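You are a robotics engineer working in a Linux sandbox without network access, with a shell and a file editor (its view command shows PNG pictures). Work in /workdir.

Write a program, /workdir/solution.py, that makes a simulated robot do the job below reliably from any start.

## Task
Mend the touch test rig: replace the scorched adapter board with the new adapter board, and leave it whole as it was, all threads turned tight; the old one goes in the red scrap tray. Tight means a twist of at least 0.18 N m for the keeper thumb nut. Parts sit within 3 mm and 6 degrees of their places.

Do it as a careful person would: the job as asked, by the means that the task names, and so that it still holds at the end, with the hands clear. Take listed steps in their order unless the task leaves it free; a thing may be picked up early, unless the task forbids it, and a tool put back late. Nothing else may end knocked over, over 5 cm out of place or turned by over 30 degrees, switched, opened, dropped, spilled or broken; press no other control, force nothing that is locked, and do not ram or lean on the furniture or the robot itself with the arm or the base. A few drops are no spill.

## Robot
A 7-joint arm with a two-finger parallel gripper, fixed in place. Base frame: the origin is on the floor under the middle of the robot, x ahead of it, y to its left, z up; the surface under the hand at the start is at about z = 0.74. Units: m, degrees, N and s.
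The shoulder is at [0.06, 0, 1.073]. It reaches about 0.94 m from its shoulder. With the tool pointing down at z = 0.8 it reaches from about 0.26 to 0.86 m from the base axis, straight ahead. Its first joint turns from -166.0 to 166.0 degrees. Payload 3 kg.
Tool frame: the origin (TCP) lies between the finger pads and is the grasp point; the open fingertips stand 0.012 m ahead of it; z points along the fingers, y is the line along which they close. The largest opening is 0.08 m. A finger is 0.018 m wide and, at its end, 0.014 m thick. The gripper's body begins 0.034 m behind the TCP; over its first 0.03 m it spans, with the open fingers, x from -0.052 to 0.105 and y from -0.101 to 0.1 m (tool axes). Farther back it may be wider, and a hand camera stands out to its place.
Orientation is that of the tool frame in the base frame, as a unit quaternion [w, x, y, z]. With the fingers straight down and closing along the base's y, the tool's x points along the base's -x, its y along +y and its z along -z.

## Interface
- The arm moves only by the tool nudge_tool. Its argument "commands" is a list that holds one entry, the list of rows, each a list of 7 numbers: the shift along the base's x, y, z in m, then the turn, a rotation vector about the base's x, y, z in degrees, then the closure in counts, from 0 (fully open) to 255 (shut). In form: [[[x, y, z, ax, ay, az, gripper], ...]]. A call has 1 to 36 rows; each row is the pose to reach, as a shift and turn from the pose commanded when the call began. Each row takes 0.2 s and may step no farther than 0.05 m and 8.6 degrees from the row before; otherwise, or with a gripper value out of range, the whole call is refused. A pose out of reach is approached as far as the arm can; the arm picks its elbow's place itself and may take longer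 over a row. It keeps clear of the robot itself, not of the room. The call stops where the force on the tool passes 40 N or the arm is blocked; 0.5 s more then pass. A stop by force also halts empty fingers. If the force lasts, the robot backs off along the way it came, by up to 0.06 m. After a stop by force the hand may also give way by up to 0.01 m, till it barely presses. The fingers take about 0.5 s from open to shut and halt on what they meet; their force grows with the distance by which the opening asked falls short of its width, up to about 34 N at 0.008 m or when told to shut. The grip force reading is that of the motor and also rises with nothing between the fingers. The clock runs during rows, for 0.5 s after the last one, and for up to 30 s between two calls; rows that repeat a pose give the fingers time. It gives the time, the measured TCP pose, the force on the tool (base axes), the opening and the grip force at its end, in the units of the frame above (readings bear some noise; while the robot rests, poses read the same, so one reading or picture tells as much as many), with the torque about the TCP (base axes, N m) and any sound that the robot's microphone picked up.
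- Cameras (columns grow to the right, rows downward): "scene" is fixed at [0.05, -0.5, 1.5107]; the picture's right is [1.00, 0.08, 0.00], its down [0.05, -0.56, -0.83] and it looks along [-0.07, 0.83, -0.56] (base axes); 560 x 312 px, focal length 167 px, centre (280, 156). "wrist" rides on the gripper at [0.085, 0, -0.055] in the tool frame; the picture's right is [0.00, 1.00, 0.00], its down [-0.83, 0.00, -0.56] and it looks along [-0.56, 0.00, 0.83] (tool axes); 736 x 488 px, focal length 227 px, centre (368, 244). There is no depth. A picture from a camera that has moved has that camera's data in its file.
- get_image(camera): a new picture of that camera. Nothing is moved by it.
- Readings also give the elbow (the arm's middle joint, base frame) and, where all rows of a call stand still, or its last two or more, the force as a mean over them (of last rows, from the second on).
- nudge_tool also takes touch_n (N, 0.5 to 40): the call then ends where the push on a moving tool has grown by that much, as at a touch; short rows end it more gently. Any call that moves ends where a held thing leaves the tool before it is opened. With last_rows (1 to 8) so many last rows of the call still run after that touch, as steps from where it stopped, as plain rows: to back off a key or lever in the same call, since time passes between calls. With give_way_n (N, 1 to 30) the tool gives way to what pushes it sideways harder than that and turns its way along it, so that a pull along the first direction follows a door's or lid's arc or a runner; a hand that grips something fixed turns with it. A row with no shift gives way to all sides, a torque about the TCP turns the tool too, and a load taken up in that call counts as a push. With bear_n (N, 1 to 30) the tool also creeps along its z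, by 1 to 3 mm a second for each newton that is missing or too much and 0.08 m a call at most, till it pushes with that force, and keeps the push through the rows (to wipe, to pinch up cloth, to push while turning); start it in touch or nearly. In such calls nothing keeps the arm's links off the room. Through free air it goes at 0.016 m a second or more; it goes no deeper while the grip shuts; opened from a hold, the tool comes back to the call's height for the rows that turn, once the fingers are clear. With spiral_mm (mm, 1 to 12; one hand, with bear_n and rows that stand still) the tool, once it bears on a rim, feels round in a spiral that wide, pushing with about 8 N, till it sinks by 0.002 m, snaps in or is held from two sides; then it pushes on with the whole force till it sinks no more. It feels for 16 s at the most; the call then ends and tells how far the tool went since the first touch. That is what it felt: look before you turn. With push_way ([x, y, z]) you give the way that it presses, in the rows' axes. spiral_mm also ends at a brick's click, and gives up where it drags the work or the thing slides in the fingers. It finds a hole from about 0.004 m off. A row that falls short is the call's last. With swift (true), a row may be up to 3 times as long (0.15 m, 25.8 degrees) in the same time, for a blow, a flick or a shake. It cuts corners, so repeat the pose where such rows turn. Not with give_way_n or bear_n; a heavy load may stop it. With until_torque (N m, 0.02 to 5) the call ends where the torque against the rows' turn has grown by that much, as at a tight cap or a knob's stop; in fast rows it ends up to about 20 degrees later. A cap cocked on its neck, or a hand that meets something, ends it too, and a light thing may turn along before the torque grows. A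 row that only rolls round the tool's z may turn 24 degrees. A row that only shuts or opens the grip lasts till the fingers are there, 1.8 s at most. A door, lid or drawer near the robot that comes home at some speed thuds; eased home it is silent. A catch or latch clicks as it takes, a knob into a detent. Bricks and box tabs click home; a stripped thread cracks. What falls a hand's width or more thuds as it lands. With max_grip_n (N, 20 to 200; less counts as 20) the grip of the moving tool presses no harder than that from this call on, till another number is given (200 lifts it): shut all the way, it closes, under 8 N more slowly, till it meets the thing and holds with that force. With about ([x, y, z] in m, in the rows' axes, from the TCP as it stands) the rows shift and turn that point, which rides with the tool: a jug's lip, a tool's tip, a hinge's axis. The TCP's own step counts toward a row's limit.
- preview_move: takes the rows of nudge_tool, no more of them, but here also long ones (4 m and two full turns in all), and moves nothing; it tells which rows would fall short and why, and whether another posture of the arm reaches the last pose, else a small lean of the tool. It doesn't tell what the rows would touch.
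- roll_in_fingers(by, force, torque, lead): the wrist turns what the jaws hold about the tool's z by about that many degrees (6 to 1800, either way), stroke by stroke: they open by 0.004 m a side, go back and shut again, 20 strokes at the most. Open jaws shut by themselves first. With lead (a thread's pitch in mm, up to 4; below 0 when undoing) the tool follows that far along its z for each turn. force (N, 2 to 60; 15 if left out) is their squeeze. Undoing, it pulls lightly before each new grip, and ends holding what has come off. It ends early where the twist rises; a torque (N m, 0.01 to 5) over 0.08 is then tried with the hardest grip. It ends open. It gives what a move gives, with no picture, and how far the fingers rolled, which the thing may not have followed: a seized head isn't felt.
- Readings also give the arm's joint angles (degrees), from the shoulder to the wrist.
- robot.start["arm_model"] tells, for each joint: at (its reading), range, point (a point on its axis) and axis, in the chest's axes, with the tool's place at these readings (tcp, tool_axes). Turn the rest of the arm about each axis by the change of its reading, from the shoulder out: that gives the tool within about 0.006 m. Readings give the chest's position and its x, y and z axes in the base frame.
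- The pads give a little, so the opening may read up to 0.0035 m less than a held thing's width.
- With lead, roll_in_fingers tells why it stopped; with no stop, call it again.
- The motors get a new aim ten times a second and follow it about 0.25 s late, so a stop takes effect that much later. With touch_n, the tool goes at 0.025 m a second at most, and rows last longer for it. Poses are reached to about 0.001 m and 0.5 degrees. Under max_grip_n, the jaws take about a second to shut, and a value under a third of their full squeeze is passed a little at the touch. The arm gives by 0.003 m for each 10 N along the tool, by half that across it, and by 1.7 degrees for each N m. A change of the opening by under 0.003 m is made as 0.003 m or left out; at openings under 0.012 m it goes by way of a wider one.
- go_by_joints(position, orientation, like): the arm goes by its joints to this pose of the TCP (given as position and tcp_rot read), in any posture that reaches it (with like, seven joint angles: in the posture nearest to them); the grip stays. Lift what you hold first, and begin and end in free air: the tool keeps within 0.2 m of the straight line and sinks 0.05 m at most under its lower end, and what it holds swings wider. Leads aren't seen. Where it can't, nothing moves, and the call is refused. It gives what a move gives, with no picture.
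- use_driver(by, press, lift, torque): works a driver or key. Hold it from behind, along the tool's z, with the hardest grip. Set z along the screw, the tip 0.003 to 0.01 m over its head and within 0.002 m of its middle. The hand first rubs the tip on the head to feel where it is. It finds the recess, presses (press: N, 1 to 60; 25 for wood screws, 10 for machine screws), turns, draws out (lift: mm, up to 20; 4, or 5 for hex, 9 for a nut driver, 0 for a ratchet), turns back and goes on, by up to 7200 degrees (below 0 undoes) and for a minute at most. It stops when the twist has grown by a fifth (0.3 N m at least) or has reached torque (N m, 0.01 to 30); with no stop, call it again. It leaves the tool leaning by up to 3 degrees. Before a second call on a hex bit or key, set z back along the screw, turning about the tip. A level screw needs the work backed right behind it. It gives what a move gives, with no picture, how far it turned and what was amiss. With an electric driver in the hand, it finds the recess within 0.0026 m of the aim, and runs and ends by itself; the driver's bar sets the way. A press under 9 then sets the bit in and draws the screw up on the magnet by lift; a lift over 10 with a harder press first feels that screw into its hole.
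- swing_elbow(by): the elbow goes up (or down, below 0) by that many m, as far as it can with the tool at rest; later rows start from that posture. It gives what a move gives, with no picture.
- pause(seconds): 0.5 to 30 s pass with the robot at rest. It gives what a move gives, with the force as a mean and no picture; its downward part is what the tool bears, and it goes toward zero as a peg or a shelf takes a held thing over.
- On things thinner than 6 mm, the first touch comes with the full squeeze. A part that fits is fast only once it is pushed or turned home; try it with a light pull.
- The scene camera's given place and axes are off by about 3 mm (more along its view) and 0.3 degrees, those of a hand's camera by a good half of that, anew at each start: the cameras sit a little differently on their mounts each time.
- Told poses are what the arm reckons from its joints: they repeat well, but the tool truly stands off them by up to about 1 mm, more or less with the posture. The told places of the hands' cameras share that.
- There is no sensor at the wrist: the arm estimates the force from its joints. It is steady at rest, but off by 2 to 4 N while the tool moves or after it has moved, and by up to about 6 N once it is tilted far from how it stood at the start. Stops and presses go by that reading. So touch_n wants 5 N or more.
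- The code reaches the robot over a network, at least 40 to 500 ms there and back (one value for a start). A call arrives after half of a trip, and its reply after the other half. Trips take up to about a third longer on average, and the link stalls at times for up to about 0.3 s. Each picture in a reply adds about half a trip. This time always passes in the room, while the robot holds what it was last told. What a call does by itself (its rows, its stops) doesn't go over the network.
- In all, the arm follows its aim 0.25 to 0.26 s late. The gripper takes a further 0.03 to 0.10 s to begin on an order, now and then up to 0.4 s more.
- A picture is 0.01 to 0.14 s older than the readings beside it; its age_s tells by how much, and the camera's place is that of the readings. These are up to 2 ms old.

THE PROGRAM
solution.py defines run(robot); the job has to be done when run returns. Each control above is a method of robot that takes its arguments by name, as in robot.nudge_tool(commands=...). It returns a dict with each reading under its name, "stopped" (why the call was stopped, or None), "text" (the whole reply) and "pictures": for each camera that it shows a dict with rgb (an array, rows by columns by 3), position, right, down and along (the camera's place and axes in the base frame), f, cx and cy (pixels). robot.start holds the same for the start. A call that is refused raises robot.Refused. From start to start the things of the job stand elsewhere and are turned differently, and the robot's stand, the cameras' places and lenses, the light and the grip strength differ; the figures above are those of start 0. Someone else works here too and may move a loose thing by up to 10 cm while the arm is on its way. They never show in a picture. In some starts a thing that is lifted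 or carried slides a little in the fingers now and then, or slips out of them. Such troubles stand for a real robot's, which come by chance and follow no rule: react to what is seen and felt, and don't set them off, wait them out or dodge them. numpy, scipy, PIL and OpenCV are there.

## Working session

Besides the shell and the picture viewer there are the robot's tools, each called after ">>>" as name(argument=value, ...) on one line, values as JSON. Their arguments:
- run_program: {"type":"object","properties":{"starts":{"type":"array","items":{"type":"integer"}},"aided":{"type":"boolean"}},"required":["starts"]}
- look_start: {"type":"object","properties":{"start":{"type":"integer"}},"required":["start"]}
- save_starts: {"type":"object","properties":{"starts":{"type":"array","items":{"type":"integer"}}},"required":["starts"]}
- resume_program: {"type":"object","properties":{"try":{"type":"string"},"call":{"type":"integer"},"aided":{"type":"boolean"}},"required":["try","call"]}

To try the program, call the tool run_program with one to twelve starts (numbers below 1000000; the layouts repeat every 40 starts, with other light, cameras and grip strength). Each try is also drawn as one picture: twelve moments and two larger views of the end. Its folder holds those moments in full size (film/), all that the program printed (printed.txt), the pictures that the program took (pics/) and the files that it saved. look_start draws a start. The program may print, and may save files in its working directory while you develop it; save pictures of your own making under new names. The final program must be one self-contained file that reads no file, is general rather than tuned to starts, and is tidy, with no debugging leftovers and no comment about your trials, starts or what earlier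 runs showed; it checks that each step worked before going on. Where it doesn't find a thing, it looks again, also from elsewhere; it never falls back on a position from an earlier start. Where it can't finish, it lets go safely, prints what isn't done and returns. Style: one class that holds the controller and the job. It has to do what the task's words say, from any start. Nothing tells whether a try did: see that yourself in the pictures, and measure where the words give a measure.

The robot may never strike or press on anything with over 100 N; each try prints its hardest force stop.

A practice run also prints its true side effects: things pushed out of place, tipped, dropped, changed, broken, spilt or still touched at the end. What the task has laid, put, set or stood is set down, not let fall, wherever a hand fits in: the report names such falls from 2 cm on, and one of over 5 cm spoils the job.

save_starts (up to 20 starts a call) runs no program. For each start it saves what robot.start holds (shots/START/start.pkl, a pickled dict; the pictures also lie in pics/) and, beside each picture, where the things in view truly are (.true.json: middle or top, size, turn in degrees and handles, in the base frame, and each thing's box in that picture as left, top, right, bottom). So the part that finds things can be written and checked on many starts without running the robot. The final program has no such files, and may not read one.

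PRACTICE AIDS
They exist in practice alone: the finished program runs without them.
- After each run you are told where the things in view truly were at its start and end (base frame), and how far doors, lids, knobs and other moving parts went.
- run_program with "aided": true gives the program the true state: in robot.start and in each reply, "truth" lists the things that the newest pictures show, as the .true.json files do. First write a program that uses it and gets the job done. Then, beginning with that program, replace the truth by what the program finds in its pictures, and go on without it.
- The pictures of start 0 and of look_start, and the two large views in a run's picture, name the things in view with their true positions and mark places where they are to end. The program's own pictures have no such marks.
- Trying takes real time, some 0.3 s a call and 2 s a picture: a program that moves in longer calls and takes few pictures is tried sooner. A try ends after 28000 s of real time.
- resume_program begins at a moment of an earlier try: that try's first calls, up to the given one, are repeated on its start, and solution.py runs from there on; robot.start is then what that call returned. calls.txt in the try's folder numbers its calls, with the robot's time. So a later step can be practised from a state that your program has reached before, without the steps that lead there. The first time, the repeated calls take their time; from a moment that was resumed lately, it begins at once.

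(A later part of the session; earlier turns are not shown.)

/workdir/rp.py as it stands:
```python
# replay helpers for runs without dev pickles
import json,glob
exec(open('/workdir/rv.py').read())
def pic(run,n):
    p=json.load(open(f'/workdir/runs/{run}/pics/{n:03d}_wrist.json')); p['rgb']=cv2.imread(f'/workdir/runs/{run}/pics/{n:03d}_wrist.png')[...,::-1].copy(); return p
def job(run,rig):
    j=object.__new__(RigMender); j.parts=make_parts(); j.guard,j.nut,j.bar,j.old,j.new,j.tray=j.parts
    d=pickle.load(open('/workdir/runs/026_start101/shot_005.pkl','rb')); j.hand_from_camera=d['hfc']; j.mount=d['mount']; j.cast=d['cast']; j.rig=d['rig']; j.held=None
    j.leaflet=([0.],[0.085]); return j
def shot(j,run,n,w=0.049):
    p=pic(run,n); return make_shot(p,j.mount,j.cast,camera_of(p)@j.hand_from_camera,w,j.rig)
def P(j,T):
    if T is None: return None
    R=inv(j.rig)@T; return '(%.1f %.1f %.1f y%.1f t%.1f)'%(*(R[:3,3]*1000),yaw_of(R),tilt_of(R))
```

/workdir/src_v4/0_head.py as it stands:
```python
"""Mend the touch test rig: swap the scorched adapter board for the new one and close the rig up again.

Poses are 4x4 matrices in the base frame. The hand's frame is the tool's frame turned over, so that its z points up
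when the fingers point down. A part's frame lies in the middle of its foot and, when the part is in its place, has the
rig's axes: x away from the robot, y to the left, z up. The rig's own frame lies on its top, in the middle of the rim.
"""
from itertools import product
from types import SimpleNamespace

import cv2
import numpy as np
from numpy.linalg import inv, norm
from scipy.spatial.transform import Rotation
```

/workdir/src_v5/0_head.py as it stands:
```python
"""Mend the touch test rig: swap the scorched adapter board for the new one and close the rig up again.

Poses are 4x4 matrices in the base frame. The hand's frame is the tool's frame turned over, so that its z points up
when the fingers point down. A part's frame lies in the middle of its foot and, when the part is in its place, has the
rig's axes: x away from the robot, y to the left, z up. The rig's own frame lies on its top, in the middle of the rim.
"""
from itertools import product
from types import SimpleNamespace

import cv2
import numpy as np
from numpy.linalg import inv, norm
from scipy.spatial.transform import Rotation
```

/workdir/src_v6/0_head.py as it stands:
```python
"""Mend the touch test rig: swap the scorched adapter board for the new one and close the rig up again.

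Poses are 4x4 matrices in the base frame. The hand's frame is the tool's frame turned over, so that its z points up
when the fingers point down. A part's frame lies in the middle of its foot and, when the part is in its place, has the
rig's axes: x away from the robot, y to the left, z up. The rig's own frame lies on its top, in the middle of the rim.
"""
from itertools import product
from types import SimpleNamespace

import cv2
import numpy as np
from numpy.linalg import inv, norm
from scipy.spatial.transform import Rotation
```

>>> run_program(starts=[42,45,60,65,66,67,69,70,73,76], aided=true)

```text
start 42: the program ran to its end; ended at 585 s after 308 calls; force stops 0; side effects: none; picture: runs/031_start42/film.png
truly, at the start (base frame, m): new adapter board middle [0.549, 0.245, 0.749], turned -44.0 degrees; keeper bar middle [0.664, -0.038, 0.786], turned -90.0 degrees; keeper thumb nut middle [0.664, -0.039, 0.798], turned -90.0 degrees; clear guard middle [0.664, -0.015, 0.802], turned -90.0 degrees; scorched adapter board middle [0.664, 0.005, 0.785], turned -90.0 degrees; red scrap tray top [0.654, -0.3, 0.744], turned -90.0 degrees; red scrap tray middle [0.654, -0.3, 0.752], turned -90.0 degrees
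truly, at the end (base frame, m): new adapter board middle [0.664, 0.005, 0.785], turned -90.0 degrees; keeper bar middle [0.664, -0.038, 0.786], turned -90.0 degrees; keeper thumb nut middle [0.664, -0.039, 0.798], turned 10.0 degrees; clear guard middle [0.664, -0.015, 0.802], turned -90.0 degrees; scorched adapter board middle [0.654, -0.306, 0.753], turned -91.0 degrees; red scrap tray top [0.654, -0.3, 0.744], turned -90.0 degrees; test rig leaflet middle [0.913, 0.055, 0.873], turned -99.0 degrees; red scrap tray middle [0.654, -0.3, 0.752], turned -90.0 degrees
Trying again: the keeper bar slipped out of the fingers.
Trying again: the keeper bar slipped out of the fingers.
Trying again: the keeper bar slipped out of the fingers.
The rig is mended.

start 45: the program ran to its end; ended at 322 s after 164 calls; force stops 0; side effects: none; picture: runs/031_start45/film.png
truly, at the start (base frame, m): new adapter board middle [0.264, 0.727, 0.751], turned -134.0 degrees; keeper bar middle [0.497, 0.513, 0.786], turned -45.0 degrees; keeper thumb nut middle [0.497, 0.513, 0.798], turned -45.0 degrees; clear guard middle [0.48, 0.53, 0.802], turned -45.0 degrees; scorched adapter board middle [0.466, 0.544, 0.785], turned -45.0 degrees; red scrap tray top [0.675, 0.321, 0.744], turned -45.0 degrees
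truly, at the end (base frame, m): new adapter board middle [0.264, 0.727, 0.751], turned -134.0 degrees; keeper bar middle [0.469, 0.519, 0.786], turned -42.0 degrees; keeper thumb nut middle [0.455, 0.454, 0.783], turned 136.0 degrees; clear guard middle [0.515, 0.339, 0.765], turned -47.0 degrees; scorched adapter board middle [0.466, 0.544, 0.785], turned -45.0 degrees; red scrap tray top [0.675, 0.321, 0.744], turned -45.0 degrees; red scrap tray middle [0.675, 0.321, 0.752], turned -45.0 degrees; test rig leaflet middle [0.64, 0.695, 0.873], turned -39.0 degrees
Trying again: the guard slipped out of the fingers.
Trying again: the keeper bar slipped out of the fingers.
Trying again: the keeper bar slipped out of the fingers.
Trying again: the keeper bar slipped out of the fingers.
Giving up: there is no way to take the keeper bar as it lies. Not done: take the keeper bar off; lay the scorched board in the tray; put the new board in; put the keeper bar back; turn the thumb nut on tight; snap the guard back on.

start 60: the program ran to its end; ended at 696 s after 323 calls; force stops 1, the hardest at 40 N; side effects: none; picture: runs/031_start60/film.png
truly, at the start (base frame, m): new adapter board middle [0.296, 0.689, 0.751], turned -176.0 degrees; keeper bar middle [0.532, 0.548, 0.786], turned -45.0 degrees; keeper thumb nut middle [0.533, 0.548, 0.798], turned -45.0 degrees; clear guard middle [0.516, 0.565, 0.802], turned -45.0 degrees; scorched adapter board middle [0.501, 0.579, 0.785], turned -45.0 degrees; red scrap tray top [0.71, 0.356, 0.744], turned -45.0 degrees; red scrap tray middle [0.71, 0.356, 0.752], turned -45.0 degrees
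truly, at the end (base frame, m): new adapter board middle [0.502, 0.579, 0.785], turned -45.0 degrees; keeper bar middle [0.532, 0.548, 0.786], turned -45.0 degrees; keeper thumb nut middle [0.533, 0.548, 0.798], turned 35.0 degrees; clear guard middle [0.516, 0.565, 0.802], turned -45.0 degrees; scorched adapter board middle [0.714, 0.351, 0.753], turned -46.0 degrees; red scrap tray top [0.71, 0.356, 0.744], turned -45.0 degrees; red scrap tray middle [0.71, 0.356, 0.752], turned -45.0 degrees; test rig leaflet middle [0.603, 0.815, 0.873], turned -28.0 degrees
Trying again: the keeper bar slipped out of the fingers.
Trying again: the keeper bar slipped out of the fingers.
Trying again: the keeper bar slipped out of the fingers.
Trying again: the scorched board slipped out of the fingers.
The rig is mended.

start 65: the program ran to its end; ended at 653 s after 332 calls; force stops 0; side effects: none; picture: runs/031_start65/film.png
truly, at the start (base frame, m): new adapter board middle [0.219, 0.737, 0.749], turned -2.0 degrees; keeper bar middle [0.462, 0.619, 0.786], turned -45.0 degrees; keeper thumb nut middle [0.462, 0.619, 0.798], turned -45.0 degrees; clear guard middle [0.445, 0.636, 0.802], turned -45.0 degrees; scorched adapter board middle [0.431, 0.65, 0.785], turned -45.0 degrees; red scrap tray top [0.639, 0.427, 0.744], turned -45.0 degrees
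truly, at the end (base frame, m): new adapter board middle [0.431, 0.65, 0.785], turned -45.0 degrees; keeper bar middle [0.461, 0.618, 0.786], turned -45.0 degrees; keeper thumb nut middle [0.462, 0.619, 0.798], turned 70.0 degrees; clear guard middle [0.445, 0.636, 0.802], turned -45.0 degrees; scorched adapter board middle [0.645, 0.421, 0.753], turned -46.0 degrees; red scrap tray top [0.639, 0.427, 0.744], turned -45.0 degrees; red scrap tray middle [0.639, 0.427, 0.752], turned -45.0 degrees
Trying again: the keeper bar slipped out of the fingers.
Trying again: the keeper bar slipped out of the fingers.
Trying again: the keeper bar slipped out of the fingers.
Trying again: the keeper bar slipped out of the fingers.
The rig is mended.

start 66: the program ran to its end; ended at 573 s after 335 calls; force stops 1, the hardest at 40 N; side effects: none; picture: runs/031_start66/film.png
truly, at the start (base frame, m): new adapter board middle [0.65, 0.247, 0.749], turned 17.0 degrees; keeper bar middle [0.614, -0.038, 0.786], turned -90.0 degrees; keeper thumb nut middle [0.614, -0.039, 0.798], turned -90.0 degrees; clear guard middle [0.614, -0.015, 0.802], turned -90.0 degrees; scorched adapter board middle [0.614, 0.005, 0.785], turned -90.0 degrees; red scrap tray top [0.604, -0.3, 0.744], turned -90.0 degrees
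truly, at the end (base frame, m): new adapter board middle [0.614, 0.005, 0.785], turned -90.0 degrees; keeper bar middle [0.615, -0.038, 0.786], turned -90.0 degrees; keeper thumb nut middle [0.614, -0.039, 0.798], turned 2.0 degrees; clear guard middle [0.614, -0.015, 0.802], turned -90.0 degrees; scorched adapter board middle [0.605, -0.304, 0.753], turned -91.0 degrees; red scrap tray top [0.604, -0.3, 0.744], turned -90.0 degrees; test rig leaflet middle [0.825, 0.008, 0.873], turned -87.0 degrees; red scrap tray middle [0.604, -0.3, 0.752], turned -90.0 degrees
Trying again: the keeper bar slipped out of the fingers.
Trying again: the keeper bar slipped out of the fingers.
Trying again: the keeper bar slipped out of the fingers.
Trying again: the keeper bar isn't where it was.
The rig is mended.

start 67: the program ran to its end; ended at 587 s after 347 calls; force stops 0; side effects: none; picture: runs/031_start67/film.png
truly, at the start (base frame, m): new adapter board middle [0.191, 0.743, 0.751], turned 153.0 degrees; keeper bar middle [0.461, 0.619, 0.786], turned -45.0 degrees; keeper thumb nut middle [0.462, 0.619, 0.798], turned -45.0 degrees; clear guard middle [0.445, 0.636, 0.802], turned -45.0 degrees; scorched adapter board middle [0.431, 0.65, 0.785], turned -45.0 degrees; red scrap tray top [0.639, 0.427, 0.744], turned -45.0 degrees
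truly, at the end (base frame, m): new adapter board middle [0.431, 0.65, 0.785], turned -45.0 degrees; keeper bar middle [0.462, 0.62, 0.786], turned -45.0 degrees; keeper thumb nut middle [0.462, 0.619, 0.798], turned 73.0 degrees; clear guard middle [0.445, 0.636, 0.802], turned -45.0 degrees; scorched adapter board middle [0.644, 0.424, 0.753], turned -46.0 degrees; red scrap tray top [0.639, 0.427, 0.744], turned -45.0 degrees; red scrap tray middle [0.639, 0.427, 0.752], turned -45.0 degrees; test rig leaflet middle [0.626, 0.741, 0.873], turned -46.0 degrees
Trying again: the keeper bar slipped out of the fingers.
Trying again: the keeper bar slipped out of the fingers.
Trying again: the keeper bar had to be drawn nearer first.
Trying again: the keeper bar slipped out of the fingers.
Trying again: the keeper bar has to be taken anew.
The rig is mended.

start 69: the program ran to its end; ended at 603 s after 340 calls; force stops 0; side effects: none; picture: runs/031_start69/film.png
truly, at the start (base frame, m): new adapter board middle [0.11, 0.75, 0.749], turned -172.0 degrees; keeper bar middle [0.461, 0.548, 0.786], turned -45.0 degrees; keeper thumb nut middle [0.462, 0.548, 0.798], turned -45.0 degrees; clear guard middle [0.445, 0.565, 0.802], turned -45.0 degrees; scorched adapter board middle [0.431, 0.579, 0.785], turned -45.0 degrees; red scrap tray top [0.639, 0.356, 0.744], turned -45.0 degrees
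truly, at the end (base frame, m): new adapter board middle [0.431, 0.58, 0.785], turned -45.0 degrees; keeper bar middle [0.462, 0.548, 0.786], turned -45.0 degrees; keeper thumb nut middle [0.462, 0.548, 0.798], turned 67.0 degrees; clear guard middle [0.445, 0.565, 0.802], turned -45.0 degrees; scorched adapter board middle [0.643, 0.353, 0.753], turned -47.0 degrees; red scrap tray top [0.639, 0.356, 0.744], turned -45.0 degrees; red scrap tray middle [0.639, 0.356, 0.752], turned -45.0 degrees; test rig leaflet middle [0.596, 0.714, 0.873], turned -41.0 degrees
Trying again: the guard slipped out of the fingers.
Trying again: the keeper bar slipped out of the fingers.
Trying again: the keeper bar slipped out of the fingers.
Trying again: the keeper bar slipped out of the fingers.
Trying again: the thumb nut slipped out of the fingers.
The rig is mended.

start 70: the program ran to its end; ended at 539 s after 315 calls; force stops 0; side effects: none; picture: runs/031_start70/film.png
truly, at the start (base frame, m): new adapter board middle [0.082, 0.774, 0.753], turned -176.0 degrees; keeper bar middle [0.391, 0.619, 0.786], turned -45.0 degrees; keeper thumb nut middle [0.391, 0.619, 0.798], turned -45.0 degrees; clear guard middle [0.374, 0.636, 0.802], turned -45.0 degrees; scorched adapter board middle [0.36, 0.65, 0.785], turned -45.0 degrees; red scrap tray top [0.569, 0.427, 0.744], turned -45.0 degrees
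truly, at the end (base frame, m): new adapter board middle [0.36, 0.65, 0.785], turned -45.0 degrees; keeper bar middle [0.391, 0.619, 0.786], turned -45.0 degrees; keeper thumb nut middle [0.391, 0.619, 0.798], turned -92.0 degrees; clear guard middle [0.374, 0.636, 0.802], turned -45.0 degrees; scorched adapter board middle [0.574, 0.42, 0.753], turned -46.0 degrees; red scrap tray top [0.569, 0.427, 0.744], turned -45.0 degrees; red scrap tray middle [0.569, 0.427, 0.752], turned -45.0 degrees; test rig leaflet middle [0.516, 0.87, 0.873], turned -45.0 degrees
Trying again: the keeper bar slipped out of the fingers.
Trying again: the keeper bar slipped out of the fingers.
Trying again: the keeper bar slipped out of the fingers.
Trying again: the keeper bar has to be taken anew.
The rig is mended.

start 73: the program ran to its end; ended at 577 s after 340 calls; force stops 0; side effects: none; picture: runs/031_start73/film.png
truly, at the start (base frame, m): new adapter board middle [0.223, 0.803, 0.749], turned -119.0 degrees; keeper bar middle [0.532, 0.548, 0.786], turned -45.0 degrees; keeper thumb nut middle [0.533, 0.548, 0.798], turned -45.0 degrees; clear guard middle [0.516, 0.565, 0.802], turned -45.0 degrees; scorched adapter board middle [0.501, 0.579, 0.785], turned -45.0 degrees; red scrap tray top [0.71, 0.356, 0.744], turned -45.0 degrees; red scrap tray middle [0.71, 0.356, 0.752], turned -45.0 degrees
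truly, at the end (base frame, m): new adapter board middle [0.502, 0.579, 0.785], turned -45.0 degrees; keeper bar middle [0.533, 0.548, 0.786], turned -45.0 degrees; keeper thumb nut middle [0.533, 0.548, 0.798], turned 58.0 degrees; clear guard middle [0.516, 0.565, 0.802], turned -45.0 degrees; scorched adapter board middle [0.715, 0.351, 0.753], turned -47.0 degrees; red scrap tray top [0.71, 0.356, 0.744], turned -45.0 degrees; red scrap tray middle [0.71, 0.356, 0.752], turned -45.0 degrees
Trying again: the keeper bar slipped out of the fingers.
Trying again: the new board has to be taken anew.
Trying again: the keeper bar slipped out of the fingers.
Trying again: the keeper bar has to be taken anew.
Trying again: the keeper bar slipped out of the fingers.
The rig is mended.

start 76: the program ran to its end; ended at 588 s after 351 calls; force stops 0; side effects: none; picture: runs/031_start76/film.png
truly, at the start (base frame, m): new adapter board middle [0.324, 0.698, 0.761], turned 75.0 degrees; keeper bar middle [0.568, 0.513, 0.786], turned -45.0 degrees; keeper thumb nut middle [0.568, 0.513, 0.798], turned -45.0 degrees; clear guard middle [0.551, 0.53, 0.802], turned -45.0 degrees; scorched adapter board middle [0.537, 0.544, 0.785], turned -45.0 degrees; red scrap tray top [0.745, 0.321, 0.744], turned -45.0 degrees
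truly, at the end (base frame, m): new adapter board middle [0.537, 0.544, 0.785], turned -44.0 degrees; keeper bar middle [0.568, 0.512, 0.786], turned -45.0 degrees; keeper thumb nut middle [0.568, 0.513, 0.798], turned 59.0 degrees; clear guard middle [0.551, 0.53, 0.802], turned -45.0 degrees; scorched adapter board middle [0.752, 0.316, 0.753], turned -46.0 degrees; red scrap tray top [0.745, 0.321, 0.744], turned -45.0 degrees; red scrap tray middle [0.745, 0.321, 0.752], turned -45.0 degrees; test rig leaflet middle [0.608, 0.769, 0.873], turned -45.0 degrees
Trying again: the keeper bar slipped out of the fingers.
Trying again: the keeper bar had to be drawn nearer first.
Trying again: the new board has to be taken anew.
Trying again: the keeper bar slipped out of the fingers.
Trying again: the keeper bar slipped out of the fingers.
Trying again: the keeper bar has to be taken anew.
The rig is mended.
```

```bash
cd /workdir && ls && tail -40 runs/031_start45/log.txt; cat t34.py; cat build.sh
```

```text
__pycache__
b4.pkl
bench.pkl
bench.py
bench2.py
bench3.py
bench4.py
build.sh
clean.py
clean_old.py
dev.py
drops.sh
ed.py
exp_nut.py
g26.pkl
g27.pkl
g30.pkl
inh.py
lg.sh
log.txt
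mont.py
nutw.py
pics
rp.py
runs
rv.py
shots
solution.py
src
src_v1
src_v2
src_v3
src_v4
src_v5
src_v6
start0
summ.py
t1.py
t10.py
t11.py
t12.py
t13.py
t14.py
t15.py
t16.py
t17.py
t18.py
t19.py
t2.py
t20.py
t21.py
t22.py
t23.py
t24.py
t25.py
t26.py
t27.py
t28.py
t29.py
t3.py
t30.py
t31.py
t32.py
t33.py
t34.py
t4.py
t5.py
t6.py
t7.py
t8.py
t9.py
tools.py
truth.py
v
vis.py
  sight keeper bar True (-20.0 -8.1 7.4 y0.6 t3.1)
    q=0.83
    q=0.85
  survey keeper bar None (-19.8 -7.9 5.9 y0.1 t0.0)
  plan_grip ('(0.0 0.0 14.0 r[ 0.  0. 90.])', 0.02, 0.033)
  [pic 18] 
    q=0.88
  confirm keeper bar True (-19.9 -8.2 5.9 y0.7 t0.0)
  feel short 0.1 off [-0.3  0.2]
  held (-0.0 -0.4 14.1 r[-0.1  0.1 90. ]) 0.0195
  > park  t=276
    DROP keeper bar row 3 from [-37.   6.  30.] w 0.0
    !! park InterruptedError('the keeper bar slipped out of the fingers')
> take_off keeper bar t=282
  [pic 19]  bar(-18, 2, 10, -11, 0)
  sight keeper bar True (-23.7 3.8 13.2 y-14.0 t105.5)
  [pic 20] 
  sight keeper bar True (-17.3 3.4 4.4 y-11.2 t3.2)
    q=0.87
    q=0.87
  survey keeper bar None (-18.2 2.5 6.2 y-11.1 t0.0)
  plan_grip ('(0.0 0.0 14.0 r[ 0.  0. 90.])', 0.02, 0.033)
  [pic 21] 
    q=0.91
  confirm keeper bar True (-18.2 2.7 6.2 y-10.8 t0.0)
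  feel short 0.2 off [-0. -0.]
  held (-0.0 -0.2 14.2 r[-0.2  0.2 90. ]) 0.0195
  > park  t=302
    DROP keeper bar row 3 from [-31.  10.  30.] w 0.0
    !! park InterruptedError('the keeper bar slipped out of the fingers')
> take_off keeper bar t=308
  [pic 22]  bar(-16, 0, 10, 3, 0)
  sight keeper bar True (-21.0 -0.3 13.4 y0.6 t112.6)
  [pic 23] 
  sight keeper bar True (-19.6 3.4 13.4 y1.9 t112.6)
    q=0.81
  survey keeper bar None (-17.7 1.6 9.1 y3.3 t118.0)
  plan_grip None
  !! plan_drag RuntimeError('there is no way to take the keeper bar as it lies')
end t=322 real=187 calls=164
exec(open('/workdir/rp.py').read())
import re,collections
for run in ('030_start42','030_start45','030_start60'):
    n=len(glob.glob('/workdir/runs/%s/shot_*.pkl'%run)); s,d=load(run,n); j=object.__new__(RigMender); j.parts=make_parts(); j.guard,j.nut,j.bar,j.old,j.new,j.tray=j.parts; j.rig=d['rig']; j.held=None; j.leaflet=([0.],[0.085]); j.shoulder=np.array([0.06,0,1.073])
    for p in j.parts: p.pose=d['poses'][p.name]
    l=[x for x in open('/workdir/runs/%s/log.txt'%run) if 'survey keeper' in x][-1]; v=[float(x) for x in re.findall(r'-?[\d.]+',l[l.index('('):])]
    j.bar.pose=j.rig@frame(np.array(v[:3])/1e3,v[3]); print(run,v,j.plan_grip(j.bar) is not None)
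    for gi,sh,rise,play in product((0,2),(0,-1,1),(0,0.002),(0.013,0.006)):
        g=j.bar.grips[gi]
        if sh and not g.slack: continue
        h=j.bar.pose@hand_on(g,sh,rise,0,0); pts=apply(h,np.vstack([PALM,finger_points(g.width+play)])); c=pts[:,2]-j.ground(pts,0.002,j.bar); k=c.argmin()
        print('   ',gi,sh,rise,play,'%.1f'%(c[k]*1e3),np.round(apply(inv(j.rig),pts[k])*1e3),end=';')
    print()
#!/bin/bash
cd /workdir/src; cat 0_head.py a_geometry.py b_models.py c_vision.py d_job.py > ../clean.py
if [ "$1" = final ]; then cp ../clean.py ../solution.py; else cat ../clean.py z_dev.py > ../solution.py; fi
cd ..; python -c "import solution" && python -m pyflakes clean.py 2>/dev/null; wc -l clean.py
```

```bash
cd /workdir && cat src/d_job.py
```

```text
class RigMender:
    """Controller and job. A step raises InterruptedError to begin anew, and RuntimeError if it can't be done."""

    def __init__(self, robot):
        self.robot = robot
        self.parts = make_parts()
        self.guard, self.nut, self.bar, self.old, self.new, self.tray = self.parts
        self.note(robot.start)
        self.aim = self.hand
        self.opening = self.width
        chest = np.array(robot.start["chest axes"]).T
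        self.shoulder = robot.start["chest position"] + chest @ robot.start["arm_model"]["point"][1]
        self.hand_from_camera = inv(camera_of(robot.start["pictures"]["wrist"])) @ self.hand
        self.mount, self.cast = np.eye(4), np.ones(3)
        self.rig = None
        self.leaflet = ([0.0], [0.085])
        self.held = self.hold = self.hold_width = None

    # ------------------------------------------------------------ moving

    def note(self, reply):
        w, x, y, z = reply["tcp_rot"]
        tool = frame(reply["position"])
        tool[:3, :3] = Rotation.from_quat([x, y, z, w]).as_matrix()
        self.reply, self.hand, self.width = reply, tool @ TURN_OVER, reply["grip_width"]

    def follow(self, poses, **options):
        """Send the hand through these poses, a row each. False if the robot stopped it on the way."""
        closure = float(np.clip(255 * (1 - self.opening / 0.08), 0, 255))
        while poses:
            rows = []
            for pose in poses[:36]:
                turn = Rotation.from_matrix(pose[:3, :3] @ self.aim[:3, :3].T).as_rotvec(degrees=True)
                rows.append([*map(float, pose[:3, 3] - self.aim[:3, 3]), *map(float, turn), closure])
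                if norm(turn) > 171:
                    break
            self.note(self.robot.nudge_tool(commands=[rows], **options))
            self.aim = self.hand if self.reply["stopped"] else poses[len(rows) - 1]
            poses = poses[len(rows):]
            if self.held and self.opening == 0 and self.width < self.hold_width - 0.006:
                self.lose("slipped out of the fingers")
            if self.reply["stopped"]:
                return False
        return True

    def polar(self, pose):
        """A hand's pose as bearing, radius, height, yaw from the bearing (as the wrist can turn it) and lean."""
        x, y = pose[:2, 3] - self.shoulder[:2]
        bearing = np.degrees(np.arctan2(y, x))
        axis = np.cross((0, 0, 1), pose[:3, 2])
        lean = axis * tilt_of(pose) / max(norm(axis), 1e-9)
        yaw = yaw_of(twist([0, 0, 0, *-lean]) @ pose)
        return np.array([bearing, np.hypot(x, y), pose[2, 3], 60 + wrap(yaw - bearing - 60), *lean[:2]])

    def from_polar(self, bearing, radius, height, yaw=0.0, lean_x=0.0, lean_y=0.0):
        place = apply(frame((*self.shoulder[:2], height), bearing), (radius, 0, 0))
        return frame(place) @ twist([0, 0, 0, lean_x, lean_y, 0]) @ frame(yaw=bearing + yaw)

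    def line(self, start, goal, step, turn=8.0):
        """Poses from one pose to another, at most `step` m and `turn` degrees apart; the start isn't among them."""
        a, b = self.polar(start), self.polar(goal)
        change = b - a
        distance = norm([np.radians(change[0]) * max(a[1], b[1]), change[1], change[2]])
        angle = abs(change[0] + change[3]) + 1.1 * norm(change[4:])
        count = int(max(distance / step, angle / turn)) + 1
        return [self.from_polar(*(a + change * k / count)) for k in range(1, count + 1)]

    def move(self, goal, step=0.01, turn=8.0, **options):
        return self.follow(self.line(self.aim, goal, step, turn), **options)

    def travel(self, goal):
        """Go to a pose over whatever lies between. A held part is kept low, so that it can't fall far."""
        path = [self.aim] + self.line(self.aim, goal, 0.008 if self.held else 0.011, 2.7)
        heights = np.array([pose[2, 3] for pose in path])
        if self.rig is not None:
            heights += [max((0.012 if self.held else 0.018) - self.clearance(pose, 0.012), 0) for pose in path]
        index = np.arange(len(path))
        heights = (heights - 0.006 * np.abs(index - index[:, None])).max(1)
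        path = [shifted(pose, dz=height - pose[2, 3]) for pose, height in zip(path, heights)]
        rows = self.line(self.aim, path[0], 0.015) + path[:-1:3] + [path[-1]] + self.line(path[-1], goal, 0.01) + [goal]
        if not self.follow(rows):
            self.move(shifted(self.hand, dz=0.03))
            raise InterruptedError("the arm was stopped on its way")
        if gap(self.hand, goal)[0] > 0.005:
            self.aim = self.hand

    def settle(self, goal):
        """Take the last few millimetres to a pose in free air, going by the measured pose."""
        for _ in range(2):
            distance, angle = gap(self.hand, goal)
            if distance > 0.0004 or angle > 0.5:
                self.aim = self.hand
                self.follow(self.line(self.aim, goal, 0.005, 4) + [goal])
        if gap(self.hand, goal)[0] > 0.004:
            raise InterruptedError("the hand doesn't reach its place")

    def feel(self, goal, way, beyond=0.0, force=7.0):
        """Go gently along `way` to a pose, or past it, till the hand meets something. Gives how far short it is."""
        way = np.array(way, float)
        short = (goal[:3, 3] - self.hand[:3, 3]) @ way
        for _ in range(4):
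            before = short
            free = self.move(shifted(goal, *(way * beyond)), 0.002 if beyond else 0.004, touch_n=force)
            short = (goal[:3, 3] - self.hand[:3, 3]) @ way
            if free or short < 0.001 or before - short < 0.0007:
                break
        return short

    def press(self, force):
        """Push straight down with this force, then ease off. True if something snapped home."""
        self.move(shifted(self.aim, dz=-0.0007 * force - 0.003), 0.001, touch_n=force)
        heard = [line for line in self.reply["text"].split("\n") if "heard" in line]
        snapped = any("snap" in line or "click" in line for line in heard)
        self.follow([self.hand])
        return snapped

    def set_opening(self, opening):
        if opening != self.opening:
            self.opening = opening
            self.follow([self.aim] * 2)

    # ------------------------------------------------------------ room to move

    def reachable(self, hand):
        """Whether the arm, with a margin, can take this pose."""
        bearing, radius, _, yaw = self.polar(hand)[:4]
        outward = frame(yaw=bearing)[:3, 0]
        across = outward - hand[:3, 2] * (outward @ hand[:3, 2])
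        wrist = hand[:3, 3] + 0.207 * hand[:3, 2] - 0.088 * across / norm(across)
        return norm(wrist - self.shoulder) < 0.708 and radius > 0.3 and -88 < yaw < 205 and tilt_of(hand) < 42

    def inset(self, place):
        """How far a place lies within the outline of the rig's housing; below zero outside it."""
        place = apply(inv(self.rig), place)
        return min(*(place - HOUSING.min(0))[:2], *(HOUSING.max(0) - place)[:2])

    def ground(self, points, margin, skip=None):
        """The height of whatever stands under these points, or within the margin of them."""
        x, y, _ = apply(inv(self.rig), points).T
        heights = TABLE + LEAFLET_SLOPE * np.maximum(x + margin - np.interp(y, *self.leaflet), 0)
        things = [(self.rig, FIXTURES)] + [(part.pose, part.bulk) for part in self.parts
                                           if part.pose is not None and part is not self.held and part is not skip]
        for pose, boxes in things:
            flat = frame(pose[:3, 3], yaw_of(pose))
            places, boxes = apply(inv(flat), points)[:, None, :2], apply(inv(flat) @ pose, boxes)
            low, high = boxes.min(1), boxes.max(1)
            over = ((places > low[:, :2] - margin) & (places < high[:, :2] + margin)).all(2)
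            heights = np.maximum(heights, (over * (high[:, 2] + pose[2, 3])).max(1))
        return heights

    def clearance(self, hand, margin, opening=None, skip=None):
        """How far the hand at this pose, and unless an opening is given also what it holds, stays above everything."""
        points = [PALM, finger_points(self.width if opening is None else opening)]
        if self.held and opening is None:
            points += [apply(self.hold, spread_over(corners, 0.01)) for corners in self.held.bulk]
        points = apply(hand, np.vstack(points))
        return (points[:, 2] - self.ground(points, margin, skip)).min()

    def fits(self, hand, opening, skip=None):
        """Whether the open hand can come to this pose along its own axis."""
        return all(self.reachable(pose) and self.clearance(pose, 0.002, opening, skip) > 0.0005
                   for pose in (hand, hand @ frame((0, 0, 0.02)), hand @ frame((0, 0, 0.04))))

    def plan_grip(self, part):
        """The plainest way to take the part as it lies that hasn't just missed, if there is any: the width held, the
        opening and the hand's pose in the part's frame, both before and after the jaws have squared the part."""
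        def cost(option):
            grip, shift, rise, lean, roll, play = option
            return grip.cost + 10 * bool(lean) + abs(lean) + 40 * bool(roll) + 3 * abs(roll) + 15 * abs(shift) \
                + 12 * (play < 0.01) + 4000 * rise

        options = product(part.grips, (0, -1, 1), (0, 0.002, 0.004), range(-40, 41, 5), range(-12, 13, 6),
                          (0.013, 0.006))
        for grip, shift, rise, lean, roll, play in sorted(options, key=cost):
            shallower = rise + grip.width / 2 * abs(np.sin(np.radians(roll)))
            if (shift and not grip.slack) or shallower > grip.depth - 0.0035:
                continue
            hand = hand_on(grip, shift, rise, lean, roll)
            if any(np.less(gap(hand, missed), (0.006, 18)).all() for missed in part.missed[-4:]):
                continue
            if self.fits(part.pose @ hand, grip.width + play, part) and spares(part, hand, grip.width + 0.004):
                return grip.width, grip.width + play, hand, hand_on(grip, shift, rise, lean, 0)
        return None

    def plan_drag(self, part):
        """The pose in which the shut fingertips rest on the part, and a free way to draw it toward the robot."""
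        outline, top = apply(part.pose, spread_over(part.bulk[0], 0.005)), part.bulk[0].max(0)
        bearing = self.polar(part.pose)[0]
        options = product(range(-120, 121, 20), (0.02, 0.0))
        for turn, margin in sorted(options, key=lambda option: abs(option[0]) - 4000 * option[1]):
            way = -0.05 * frame(yaw=bearing + turn)[:3, 0]
            swept = [outline + share * way for share in (0.25, 0.5, 0.75, 1)]
            heights = np.append(self.ground(np.vstack(swept), 0, part), self.ground(swept[-1], margin, part).max())
            if np.abs(heights - part.pose[2, 3]).max() > 0.003:
                continue
            for lean, along, yaw in product(range(0, 41, 5), (0, -0.4), (0, 180, 30, -30, 150, 60, -60, 120, 90)):
                spot = apply(part.pose, top * (0, along, 1))
                hand = frame(spot, bearing, -lean) @ frame(yaw=yaw) @ frame((0, 0, 0.012))
                hand = shifted(hand, dz=spot[2] + 0.001 - apply(hand, finger_points(0))[:, 2].min())
                if spares(part, inv(part.pose) @ hand, 0) \
                        and all(self.fits(shifted(hand, *(share * way)), 0, part) for share in (0, 0.5, 1)):
                    return hand, way
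        raise RuntimeError(f"there is no way to take the {part.name} as it lies")

    def free_places(self, near):
        """Places, nearest first, where the held part can be set down and taken up squarely again: on the bench and,
        for the small parts, on the rig's label. A part that is held on edge gets room to be tipped over."""
        part, grip = self.held, self.held.grips[0]
        outline = np.vstack([spread_over(corners, 0.01) for corners in part.bulk])
        heading = yaw_of(inv(self.rig) @ self.hand @ self.hold)
        yaws = sorted(heading + np.arange(-180, 180, 30), key=lambda yaw: abs(yaw - heading))
        places = list(product(np.arange(-0.21, 0.0, 0.02), np.arange(-0.2, 0.42, 0.02), [TABLE - RIG_TOP]))
        stance, opening = part.stances[0], self.hold_width + 0.014
        if tilt_of(self.hold) > ON_EDGE:
            stance, opening = part.stances[-1], opening + 0.05
        elif part is self.nut or part is self.bar:
            places += [(-0.071, y, 0.0) for y in (-0.036, 0.03)]
        for place in sorted(places, key=lambda place: norm(place - np.asarray(near))):
            for yaw in yaws:
                pose = self.rig @ frame(place, yaw)
                if self.ground(apply(pose, outline), 0.025 if place[2] else 0.012).max() < pose[2, 3] + 0.001 \
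                        and self.fits(shifted(pose, dz=0.008) @ stance @ inv(self.hold), opening) \
                        and self.fits(pose @ grip.pose, grip.width + 0.016) \
                        and self.reachable(shifted(pose, *(0.015 * self.rig[:3, 0])) @ grip.pose):
                    yield pose @ stance
                    break

    # ------------------------------------------------------------ looking

    def look(self):
        picture = self.robot.get_image(camera="wrist")["pictures"]["wrist"]
        hand = camera_of(picture) @ self.hand_from_camera
        return make_shot(picture, self.mount, self.cast, hand, self.width, self.rig)

    def past_held(self, shot):
        """The picture without the pixels that the held part covers."""
        covered = render(self.held, shot, inv(shot.camera) @ shot.hand @ self.hold)
        return masked(shot, cv2.dilate(covered, np.ones((9, 9))) == 0)

    def fit(self, part, shots, spread):
        """The part's pose, near the noted one, that fits the pictures best but for what the rig hides; and how well."""
        low, high = HOUSING.min(0), HOUSING.max(0)
        views = []
        for shot in shots:
            ends = apply(inv(self.rig), [shot.camera[:3, 3], apply(part.pose, (0, 0, 0.005))])
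            in_plain_view = ((ends.min(0) > high) | (ends.max(0) < low)).any()
            views.append(shot if in_plain_view else masked(shot, beside(shot, self.rig, HOUSING * (1, 1, 0))))
        return refine(part, views, part.pose, spread)

    def find_rig(self):
        """Find the rig by its label: first where the start's pictures show the blue mat, then all round."""
        seen = []
        for picture in self.robot.start["pictures"].values():
            shot = make_shot(picture, self.mount, self.cast)
            places = on_level(shot, np.argwhere(shot.colours["blue"] > 0.5)[:, ::-1], TABLE)[:, :2] - self.shoulder[:2]
            seen += [place for place in places[::7] if 0.3 < norm(place) < 1.0]
        first = np.degrees(np.median([np.arctan2(y, x) for x, y in seen])) if seen else 0.0
        height = max(self.hand[2, 3], 1.02)
        for bearing in [np.clip(first, -70, 70)] + sorted(range(-90, 91, 30), key=lambda bearing: abs(bearing - first)):
< truncated lines 261-436 >
...       self.follow([pressed] + self.line(pressed, shifted(pressed, *way), 0.004))
        self.move(shifted(self.hand, dz=0.03), 0.005)
        self.set_opening(0.04)
        part.pose, part.steady, part.missed = shifted(part.pose, *way), False, []

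    def pick(self, part):
        """Take a part and lift it out of its place."""
        if not part.steady:
            self.survey(part)
        plan = self.plan_grip(part)
        if plan is None and 1 < tilt_of(part.pose) < 2 * part.tilt_noise:
            part.pose = levelled(part, part.pose)
            plan = self.plan_grip(part)
        if plan is None:
            self.drag(part)
            raise InterruptedError(f"the {part.name} had to be drawn nearer first")
        width, opening, hand, squared = plan
        self.approach(part, part.pose @ hand, opening)
        goal = part.pose @ hand
        self.settle(goal @ frame((0, 0, 0.025)))
        if self.feel(goal, -goal[:3, 2]) < 0.004:
            self.set_opening(0)
        if abs(self.width - width) > 0.003:
            part.steady = False
            part.missed.append(hand)
            self.set_opening(opening)
            self.move(self.hand @ frame((0, 0, 0.04)))
            raise InterruptedError(f"the fingers missed the {part.name}")
        off = inv(goal) @ self.hand
        self.held, self.hold_width, part.missed = part, self.width, []
        self.hold = inv(squared @ frame((off[0, 3], 0, off[2, 3]), 0, np.degrees(np.arctan2(off[0, 2], off[2, 2]))))
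        height = part.pose[2, 3] + 0.012
        if self.rig_offset(part) < 0.004:
            height = max(height, (self.rig @ part.seat)[2, 3] + self.entry(part))
            if part is self.nut:
                self.unscrew()
        if not self.move(shifted(self.aim, dz=height - (self.aim @ self.hold)[2, 3]), 0.003):
            self.release()
            raise InterruptedError(f"the {part.name} is stuck")

    def rig_offset(self, part):
        """How far the part is, sideways, from its place in the rig."""
        return norm((inv(self.rig @ part.seat) @ part.pose)[:2, 3])

    def entry(self, part):
        """How far above its place a part is clear of what guides it there."""
        return 0.034 - part.seat[2, 3] if part is self.nut or part is self.bar else 0.013

    def held_squarely(self):
        """Whether the part is held as the rig leaves room for."""
        off = inv(self.held.grips[0].pose) @ inv(self.hold)
        if self.held is self.nut:
            return norm(off[:2, 3]) < 0.0015 and -0.004 < off[2, 3] < 0.007 and tilt_of(off) < 3
        return norm(off[:2, 3]) < 0.004 and -0.004 < off[2, 3] < 0.008 and gap(off, np.eye(4))[1] < 6

    def bring(self, pose, height):
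        """Carry the held part to this height above a pose, allowing for any slide in the fingers. Gives a picture.
        The guard crosses the rig's edge end first, as it would topple if it fell there sideways."""
        now = self.hand @ self.hold
        if self.held is self.guard and self.inset(now[:3, 3]) * self.inset(pose[:3, 3]) < 0:
            for place in GUARD_LANE[::1 if self.inset(now[:3, 3]) > 0 else -1]:
                self.travel(self.rig @ frame(place, 180 * round(yaw_of(inv(self.rig) @ now) / 180)) @ inv(self.hold))
        above = shifted(pose, dz=height)
        self.travel(above @ inv(self.hold))
        shot = self.look()
        self.see_hold(shot)
        if gap(self.hand @ self.hold, above)[0] > 0.003:
            self.move(above @ inv(self.hold), 0.005, 4)
        return shot

    def release(self):
        """Open the fingers, draw them back and see whether the part stays as it was put."""
        part, self.held = self.held, None
        part.pose = self.hand @ self.hold
        if tilt_of(part.pose) < 8:
            part.pose = frame(part.pose[:3, 3], yaw_of(part.pose))
        self.set_opening(self.hold_width + 0.014)
        self.move(self.aim @ frame((0, 0, 0.04)))
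        return self.confirm(part)

    def set_down(self, pose, early=0.006):
        """Lower the held part till it stands, and let go. False, and still held, if it meets something too early."""
        if self.feel(pose @ inv(self.hold), (0, 0, -1), 0.012) > early:
            self.move(shifted(self.hand, dz=0.015))
            return False
        part, hand = self.held, self.hand
        self.hold = inv(hand) @ pose
        if self.release() and tilt_of(pose) > ON_EDGE:
            self.tip_over(part, hand)
        return True

    def tip_over(self, part, hand):
        """Lay a part that stands on edge flat: one finger of the open hand pushes at its top from the side."""
        start = shifted(hand, dz=apply(part.pose, part.bulk[0])[:, 2].max() + 0.008 - hand[2, 3])
        way = -0.018 * part.pose[:3, 2]
        for goal in (start, shifted(start, *way), shifted(start, *way[:2], 0.03)):
            self.move(goal, 0.004)
        part.pose, part.steady = frame((*(part.pose[:2, 3] + 0.6 * way[:2]), TABLE), yaw_of(part.pose)), False

    def park(self, near=None):
        """Set the held part down on a free place near this one (in the rig's frame), or near where it is."""
        if near is None:
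            near = (inv(self.rig) @ self.hand @ self.hold)[:3, 3]
        taken = []
        for pose in self.free_places(near):
            if any(gap(pose, other)[0] < 0.05 for other in taken):
                continue
            shot = self.past_held(self.bring(pose, 0.02))
            floor = apply(inv(shot.camera) @ pose, spread_over(self.held.bulk[0] * (1.3, 1.3, 0), 0.003))
            pixels = project(shot, floor)[None]
            busy = sum(sample(shot.colours[colour], pixels) for colour in ("red", "green", "yellow"))
            if (busy * sample(shot.free, pixels) > 0.7).mean() < 0.08 and self.set_down(pose, 0.006 * (1 + len(taken))):
                return
            taken.append(pose)
            if len(taken) == 5:
                break
        raise RuntimeError(f"there is no room to set the {self.held.name} down")

    def insert(self, pose, rest=0.0):
        """Lower the held part into its place till it rests there, or `rest` m above it."""
        for dx, dy in ((0, 0), (0, 0), (0.001, 0), (-0.001, 0), (0, 0.001), (0, -0.001)):
            aim = pose @ frame((dx, dy, 0))
            self.bring(aim, self.entry(self.held))
            if not self.held_squarely():
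                break
            self.settle(shifted(aim, dz=self.entry(self.held)) @ inv(self.hold))
            if self.feel(shifted(aim, dz=rest) @ inv(self.hold), (0, 0, -1), 0.008) < 0.0025:
                return
            self.move(shifted(aim, dz=self.entry(self.held)) @ inv(self.hold), 0.004)
        self.regrip()

    def regrip(self):
        name = self.held.name
        self.park()
        raise InterruptedError(f"the {name} has to be taken anew")

    # ------------------------------------------------------------ the thumb nut

    def over_stud(self, yaw, height):
        """The hand's pose on the stud's axis, at this yaw from the bearing."""
        return self.from_polar(*self.polar(self.rig @ self.nut.seat)[:2], height, yaw)

    def turn_nut(self, yaw, turn=12.5, **options):
        """Turn the nut till the hand has this yaw, rising or sinking with the thread."""
        height, now = self.polar(self.aim)[2:4]
        return self.move(self.over_stud(yaw, height + PITCH * (yaw - now) / 360), turn=turn, **options)

    def regrip_nut(self, yaw, height):
        """Let go of the nut, swing back to this yaw and take it again at this height."""
        self.opening = NUT_OPEN
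        self.follow([self.over_stud(self.polar(self.aim)[3], height)] * 2)
        goal = self.over_stud(yaw, height)
        self.follow(self.line(self.aim, goal, 0.01, 22) + [goal])
        self.set_opening(0)

    def nut_is_free(self):
        """Pull lightly at the nut: True if it comes along."""
        before = self.hand[2, 3]
        self.follow([shifted(self.aim, dz=before + 0.003 - self.aim[2, 3])] * 3)
        return self.hand[2, 3] - before > 0.0017

    def unscrew(self):
        start, turned = self.hand[2, 3], 0.0
        for _ in range(26):
            turned += STROKE[1] - self.polar(self.aim)[3]
            self.turn_nut(STROKE[1])
            if self.nut_is_free():
                return
            self.regrip_nut(STROKE[0], start + min(PITCH * turned / 360, THREAD))
        self.release()
        raise RuntimeError("the thumb nut doesn't come off")

    def nut_is_tight(self, height):
        """Whether the nut bears the twist asked for, twice. The torque reading drifts, so the twist is taken as its
        drop when the jaws let go; and it comes and goes with the nut's ribs, so the strokes differ in length."""
        twists = []
        for stroke in (12, 20, 28, 16, 24, 32):
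            self.regrip_nut(45, height)
            self.turn_nut(45 - stroke, 4)
            loaded = self.reply["ft_torque"][2]
            self.set_opening(NUT_OPEN)
            twists = sorted(twists + [loaded - self.reply["ft_torque"][2]])
            if len(twists) > 1 and (twists[-2] >= TIGHT or twists[-1] < TIGHT / 2):
                break
        return twists[-2] >= TIGHT

    def screw_on(self):
        """Start the nut, which rests on the stud's tip, on its thread and turn it down tight."""
        height = self.hand[2, 3]
        for _ in range(5):
            self.follow([shifted(self.aim, dz=height - 0.0015 - self.aim[2, 3])])
            self.turn_nut(STROKE[0])
            if not self.nut_is_free():
                break
            self.follow([shifted(self.aim, dz=height - 0.0005 - self.aim[2, 3])])
            self.regrip_nut(STROKE[1], height)
        else:
            self.move(shifted(self.aim, dz=0.014), 0.003)
            self.regrip()
        lowest, left = (self.rig @ self.nut.seat @ self.nut.grips[0].pose)[2, 3], THREAD
        for _ in range(22):
            self.regrip_nut(STROKE[1], lowest + left)
            ran = self.turn_nut(STROKE[0], until_torque=0.33)
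            left = max(left - PITCH * (STROKE[1] - self.polar(self.aim)[3]) / 360, 0.0)
            if not (ran and left) and self.nut_is_tight(lowest + left):
                return
        self.release()
        raise InterruptedError("the thumb nut doesn't get tight")

    # ------------------------------------------------------------ the job

    def take_off(self, part, near):
        self.pick(part)
        self.park(near)

    def in_tray(self):
        x, y, z = (inv(self.tray.pose) @ self.old.pose)[:3, 3]
        return abs(x) < 0.03 and abs(y) < 0.04 and z < 0.02

    def discard(self):
        """Lay the scorched board in the scrap tray."""
        if self.tray.pose is None:
            self.scan(self.tray)
        if not self.old.steady:
            self.survey(self.old)
        if self.in_tray():
            return
        self.pick(self.old)
        for _ in range(5):
            tray = self.tray.pose
            places = (tray @ frame((0, 0, 0.004), yaw) @ frame((0, -0.006, 0)) for yaw in (0, 180, 90, -90, 30, -30))
            opening = self.hold_width + 0.014
            pose = next((pose for pose in places if self.fits(pose @ inv(self.hold), opening, self.tray)), None)
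            if pose is None:
                self.regrip()
            if not self.sight(self.tray, self.past_held(self.bring(pose, 0.034))):
                self.scan(self.tray)
            elif gap(tray, self.tray.pose)[0] < 0.006 and gap(tray, self.tray.pose)[1] < 12 and self.set_down(pose):
                break
        if self.held or not self.old.steady or not self.in_tray():
            raise InterruptedError("the scorched board isn't in the tray")

    def is_seated(self, part):
        off = inv(self.rig @ part.seat) @ part.pose
        return norm(off[:2, 3]) < 0.0018 and abs(off[2, 3]) < 0.002 and tilt_of(off) < 3 \
            and (part is self.nut or abs(wrap(yaw_of(off), part.period)) < 4)

    def install(self, part):
        """Put a part into its place in the rig, make it fast and see that it sits there."""
        self.pick(part)
        if not self.held_squarely():
            self.regrip()
        seat = self.rig @ part.seat
        if part is self.nut:
            seat = frame(seat[:3, 3], self.polar(seat)[0] + STROKE[1] + yaw_of(self.hold))
            self.insert(seat, 0.0065)
            self.screw_on()
        elif part is self.guard:
            self.insert(seat, 0.0013)
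            if not (self.press(29) or self.press(35)):
                self.release()
                raise InterruptedError("the guard didn't snap in")
        else:
            self.insert(seat)
            self.press(12)
        self.hold = inv(self.hand) @ seat
        if not (self.release() and self.is_seated(part)):
            self.survey(part)
            if not self.is_seated(part):
                raise InterruptedError(f"the {part.name} doesn't sit in its place")

    def persist(self, step, *arguments):
        """Do a step, beginning it anew whenever something gets in its way."""
        for _ in range(10):
            try:
                if self.held:
                    self.park()
                return step(*arguments)
            except InterruptedError as trouble:
                print(f"Trying again: {trouble}.")
        raise RuntimeError("it went wrong too often")

    def stand_clear(self):
        """Set down whatever is held, and raise the hand."""
        try:
            if self.held:
                self.park()
        except (InterruptedError, RuntimeError, self.robot.Refused):
            if self.held:
                self.feel(shifted(self.hand, dz=-0.15), (0, 0, -1))
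                self.release()
        self.aim = self.hand
        self.move(shifted(self.hand, dz=0.03))
        bearing, radius, height = self.polar(self.hand)[:3]
        self.move(self.from_polar(bearing, min(radius, 0.55), max(height, 0.95)), 0.03)

    def mend(self):
        steps = [("find the rig", self.look_round),
                 ("take the guard off", self.take_off, self.guard, (-0.11, -0.16, -0.036)),
                 ("take the thumb nut off", self.take_off, self.nut, (-0.07, -0.04, 0)),
                 ("take the keeper bar off", self.take_off, self.bar, (-0.07, 0.03, 0)),
                 ("lay the scorched board in the tray", self.discard),
                 ("put the new board in", self.install, self.new),
                 ("put the keeper bar back", self.install, self.bar),
                 ("turn the thumb nut on tight", self.install, self.nut),
                 ("snap the guard back on", self.install, self.guard)]
        try:
            while steps:
                self.persist(*steps[0][1:])
                steps.pop(0)
            print("The rig is mended.")
        except (RuntimeError, self.robot.Refused) as trouble:
            print(f"Giving up: {trouble}. Not done: {'; '.join(step[0] for step in steps)}.")
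        self.stand_clear()


def run(robot):
    RigMender(robot).mend()
```

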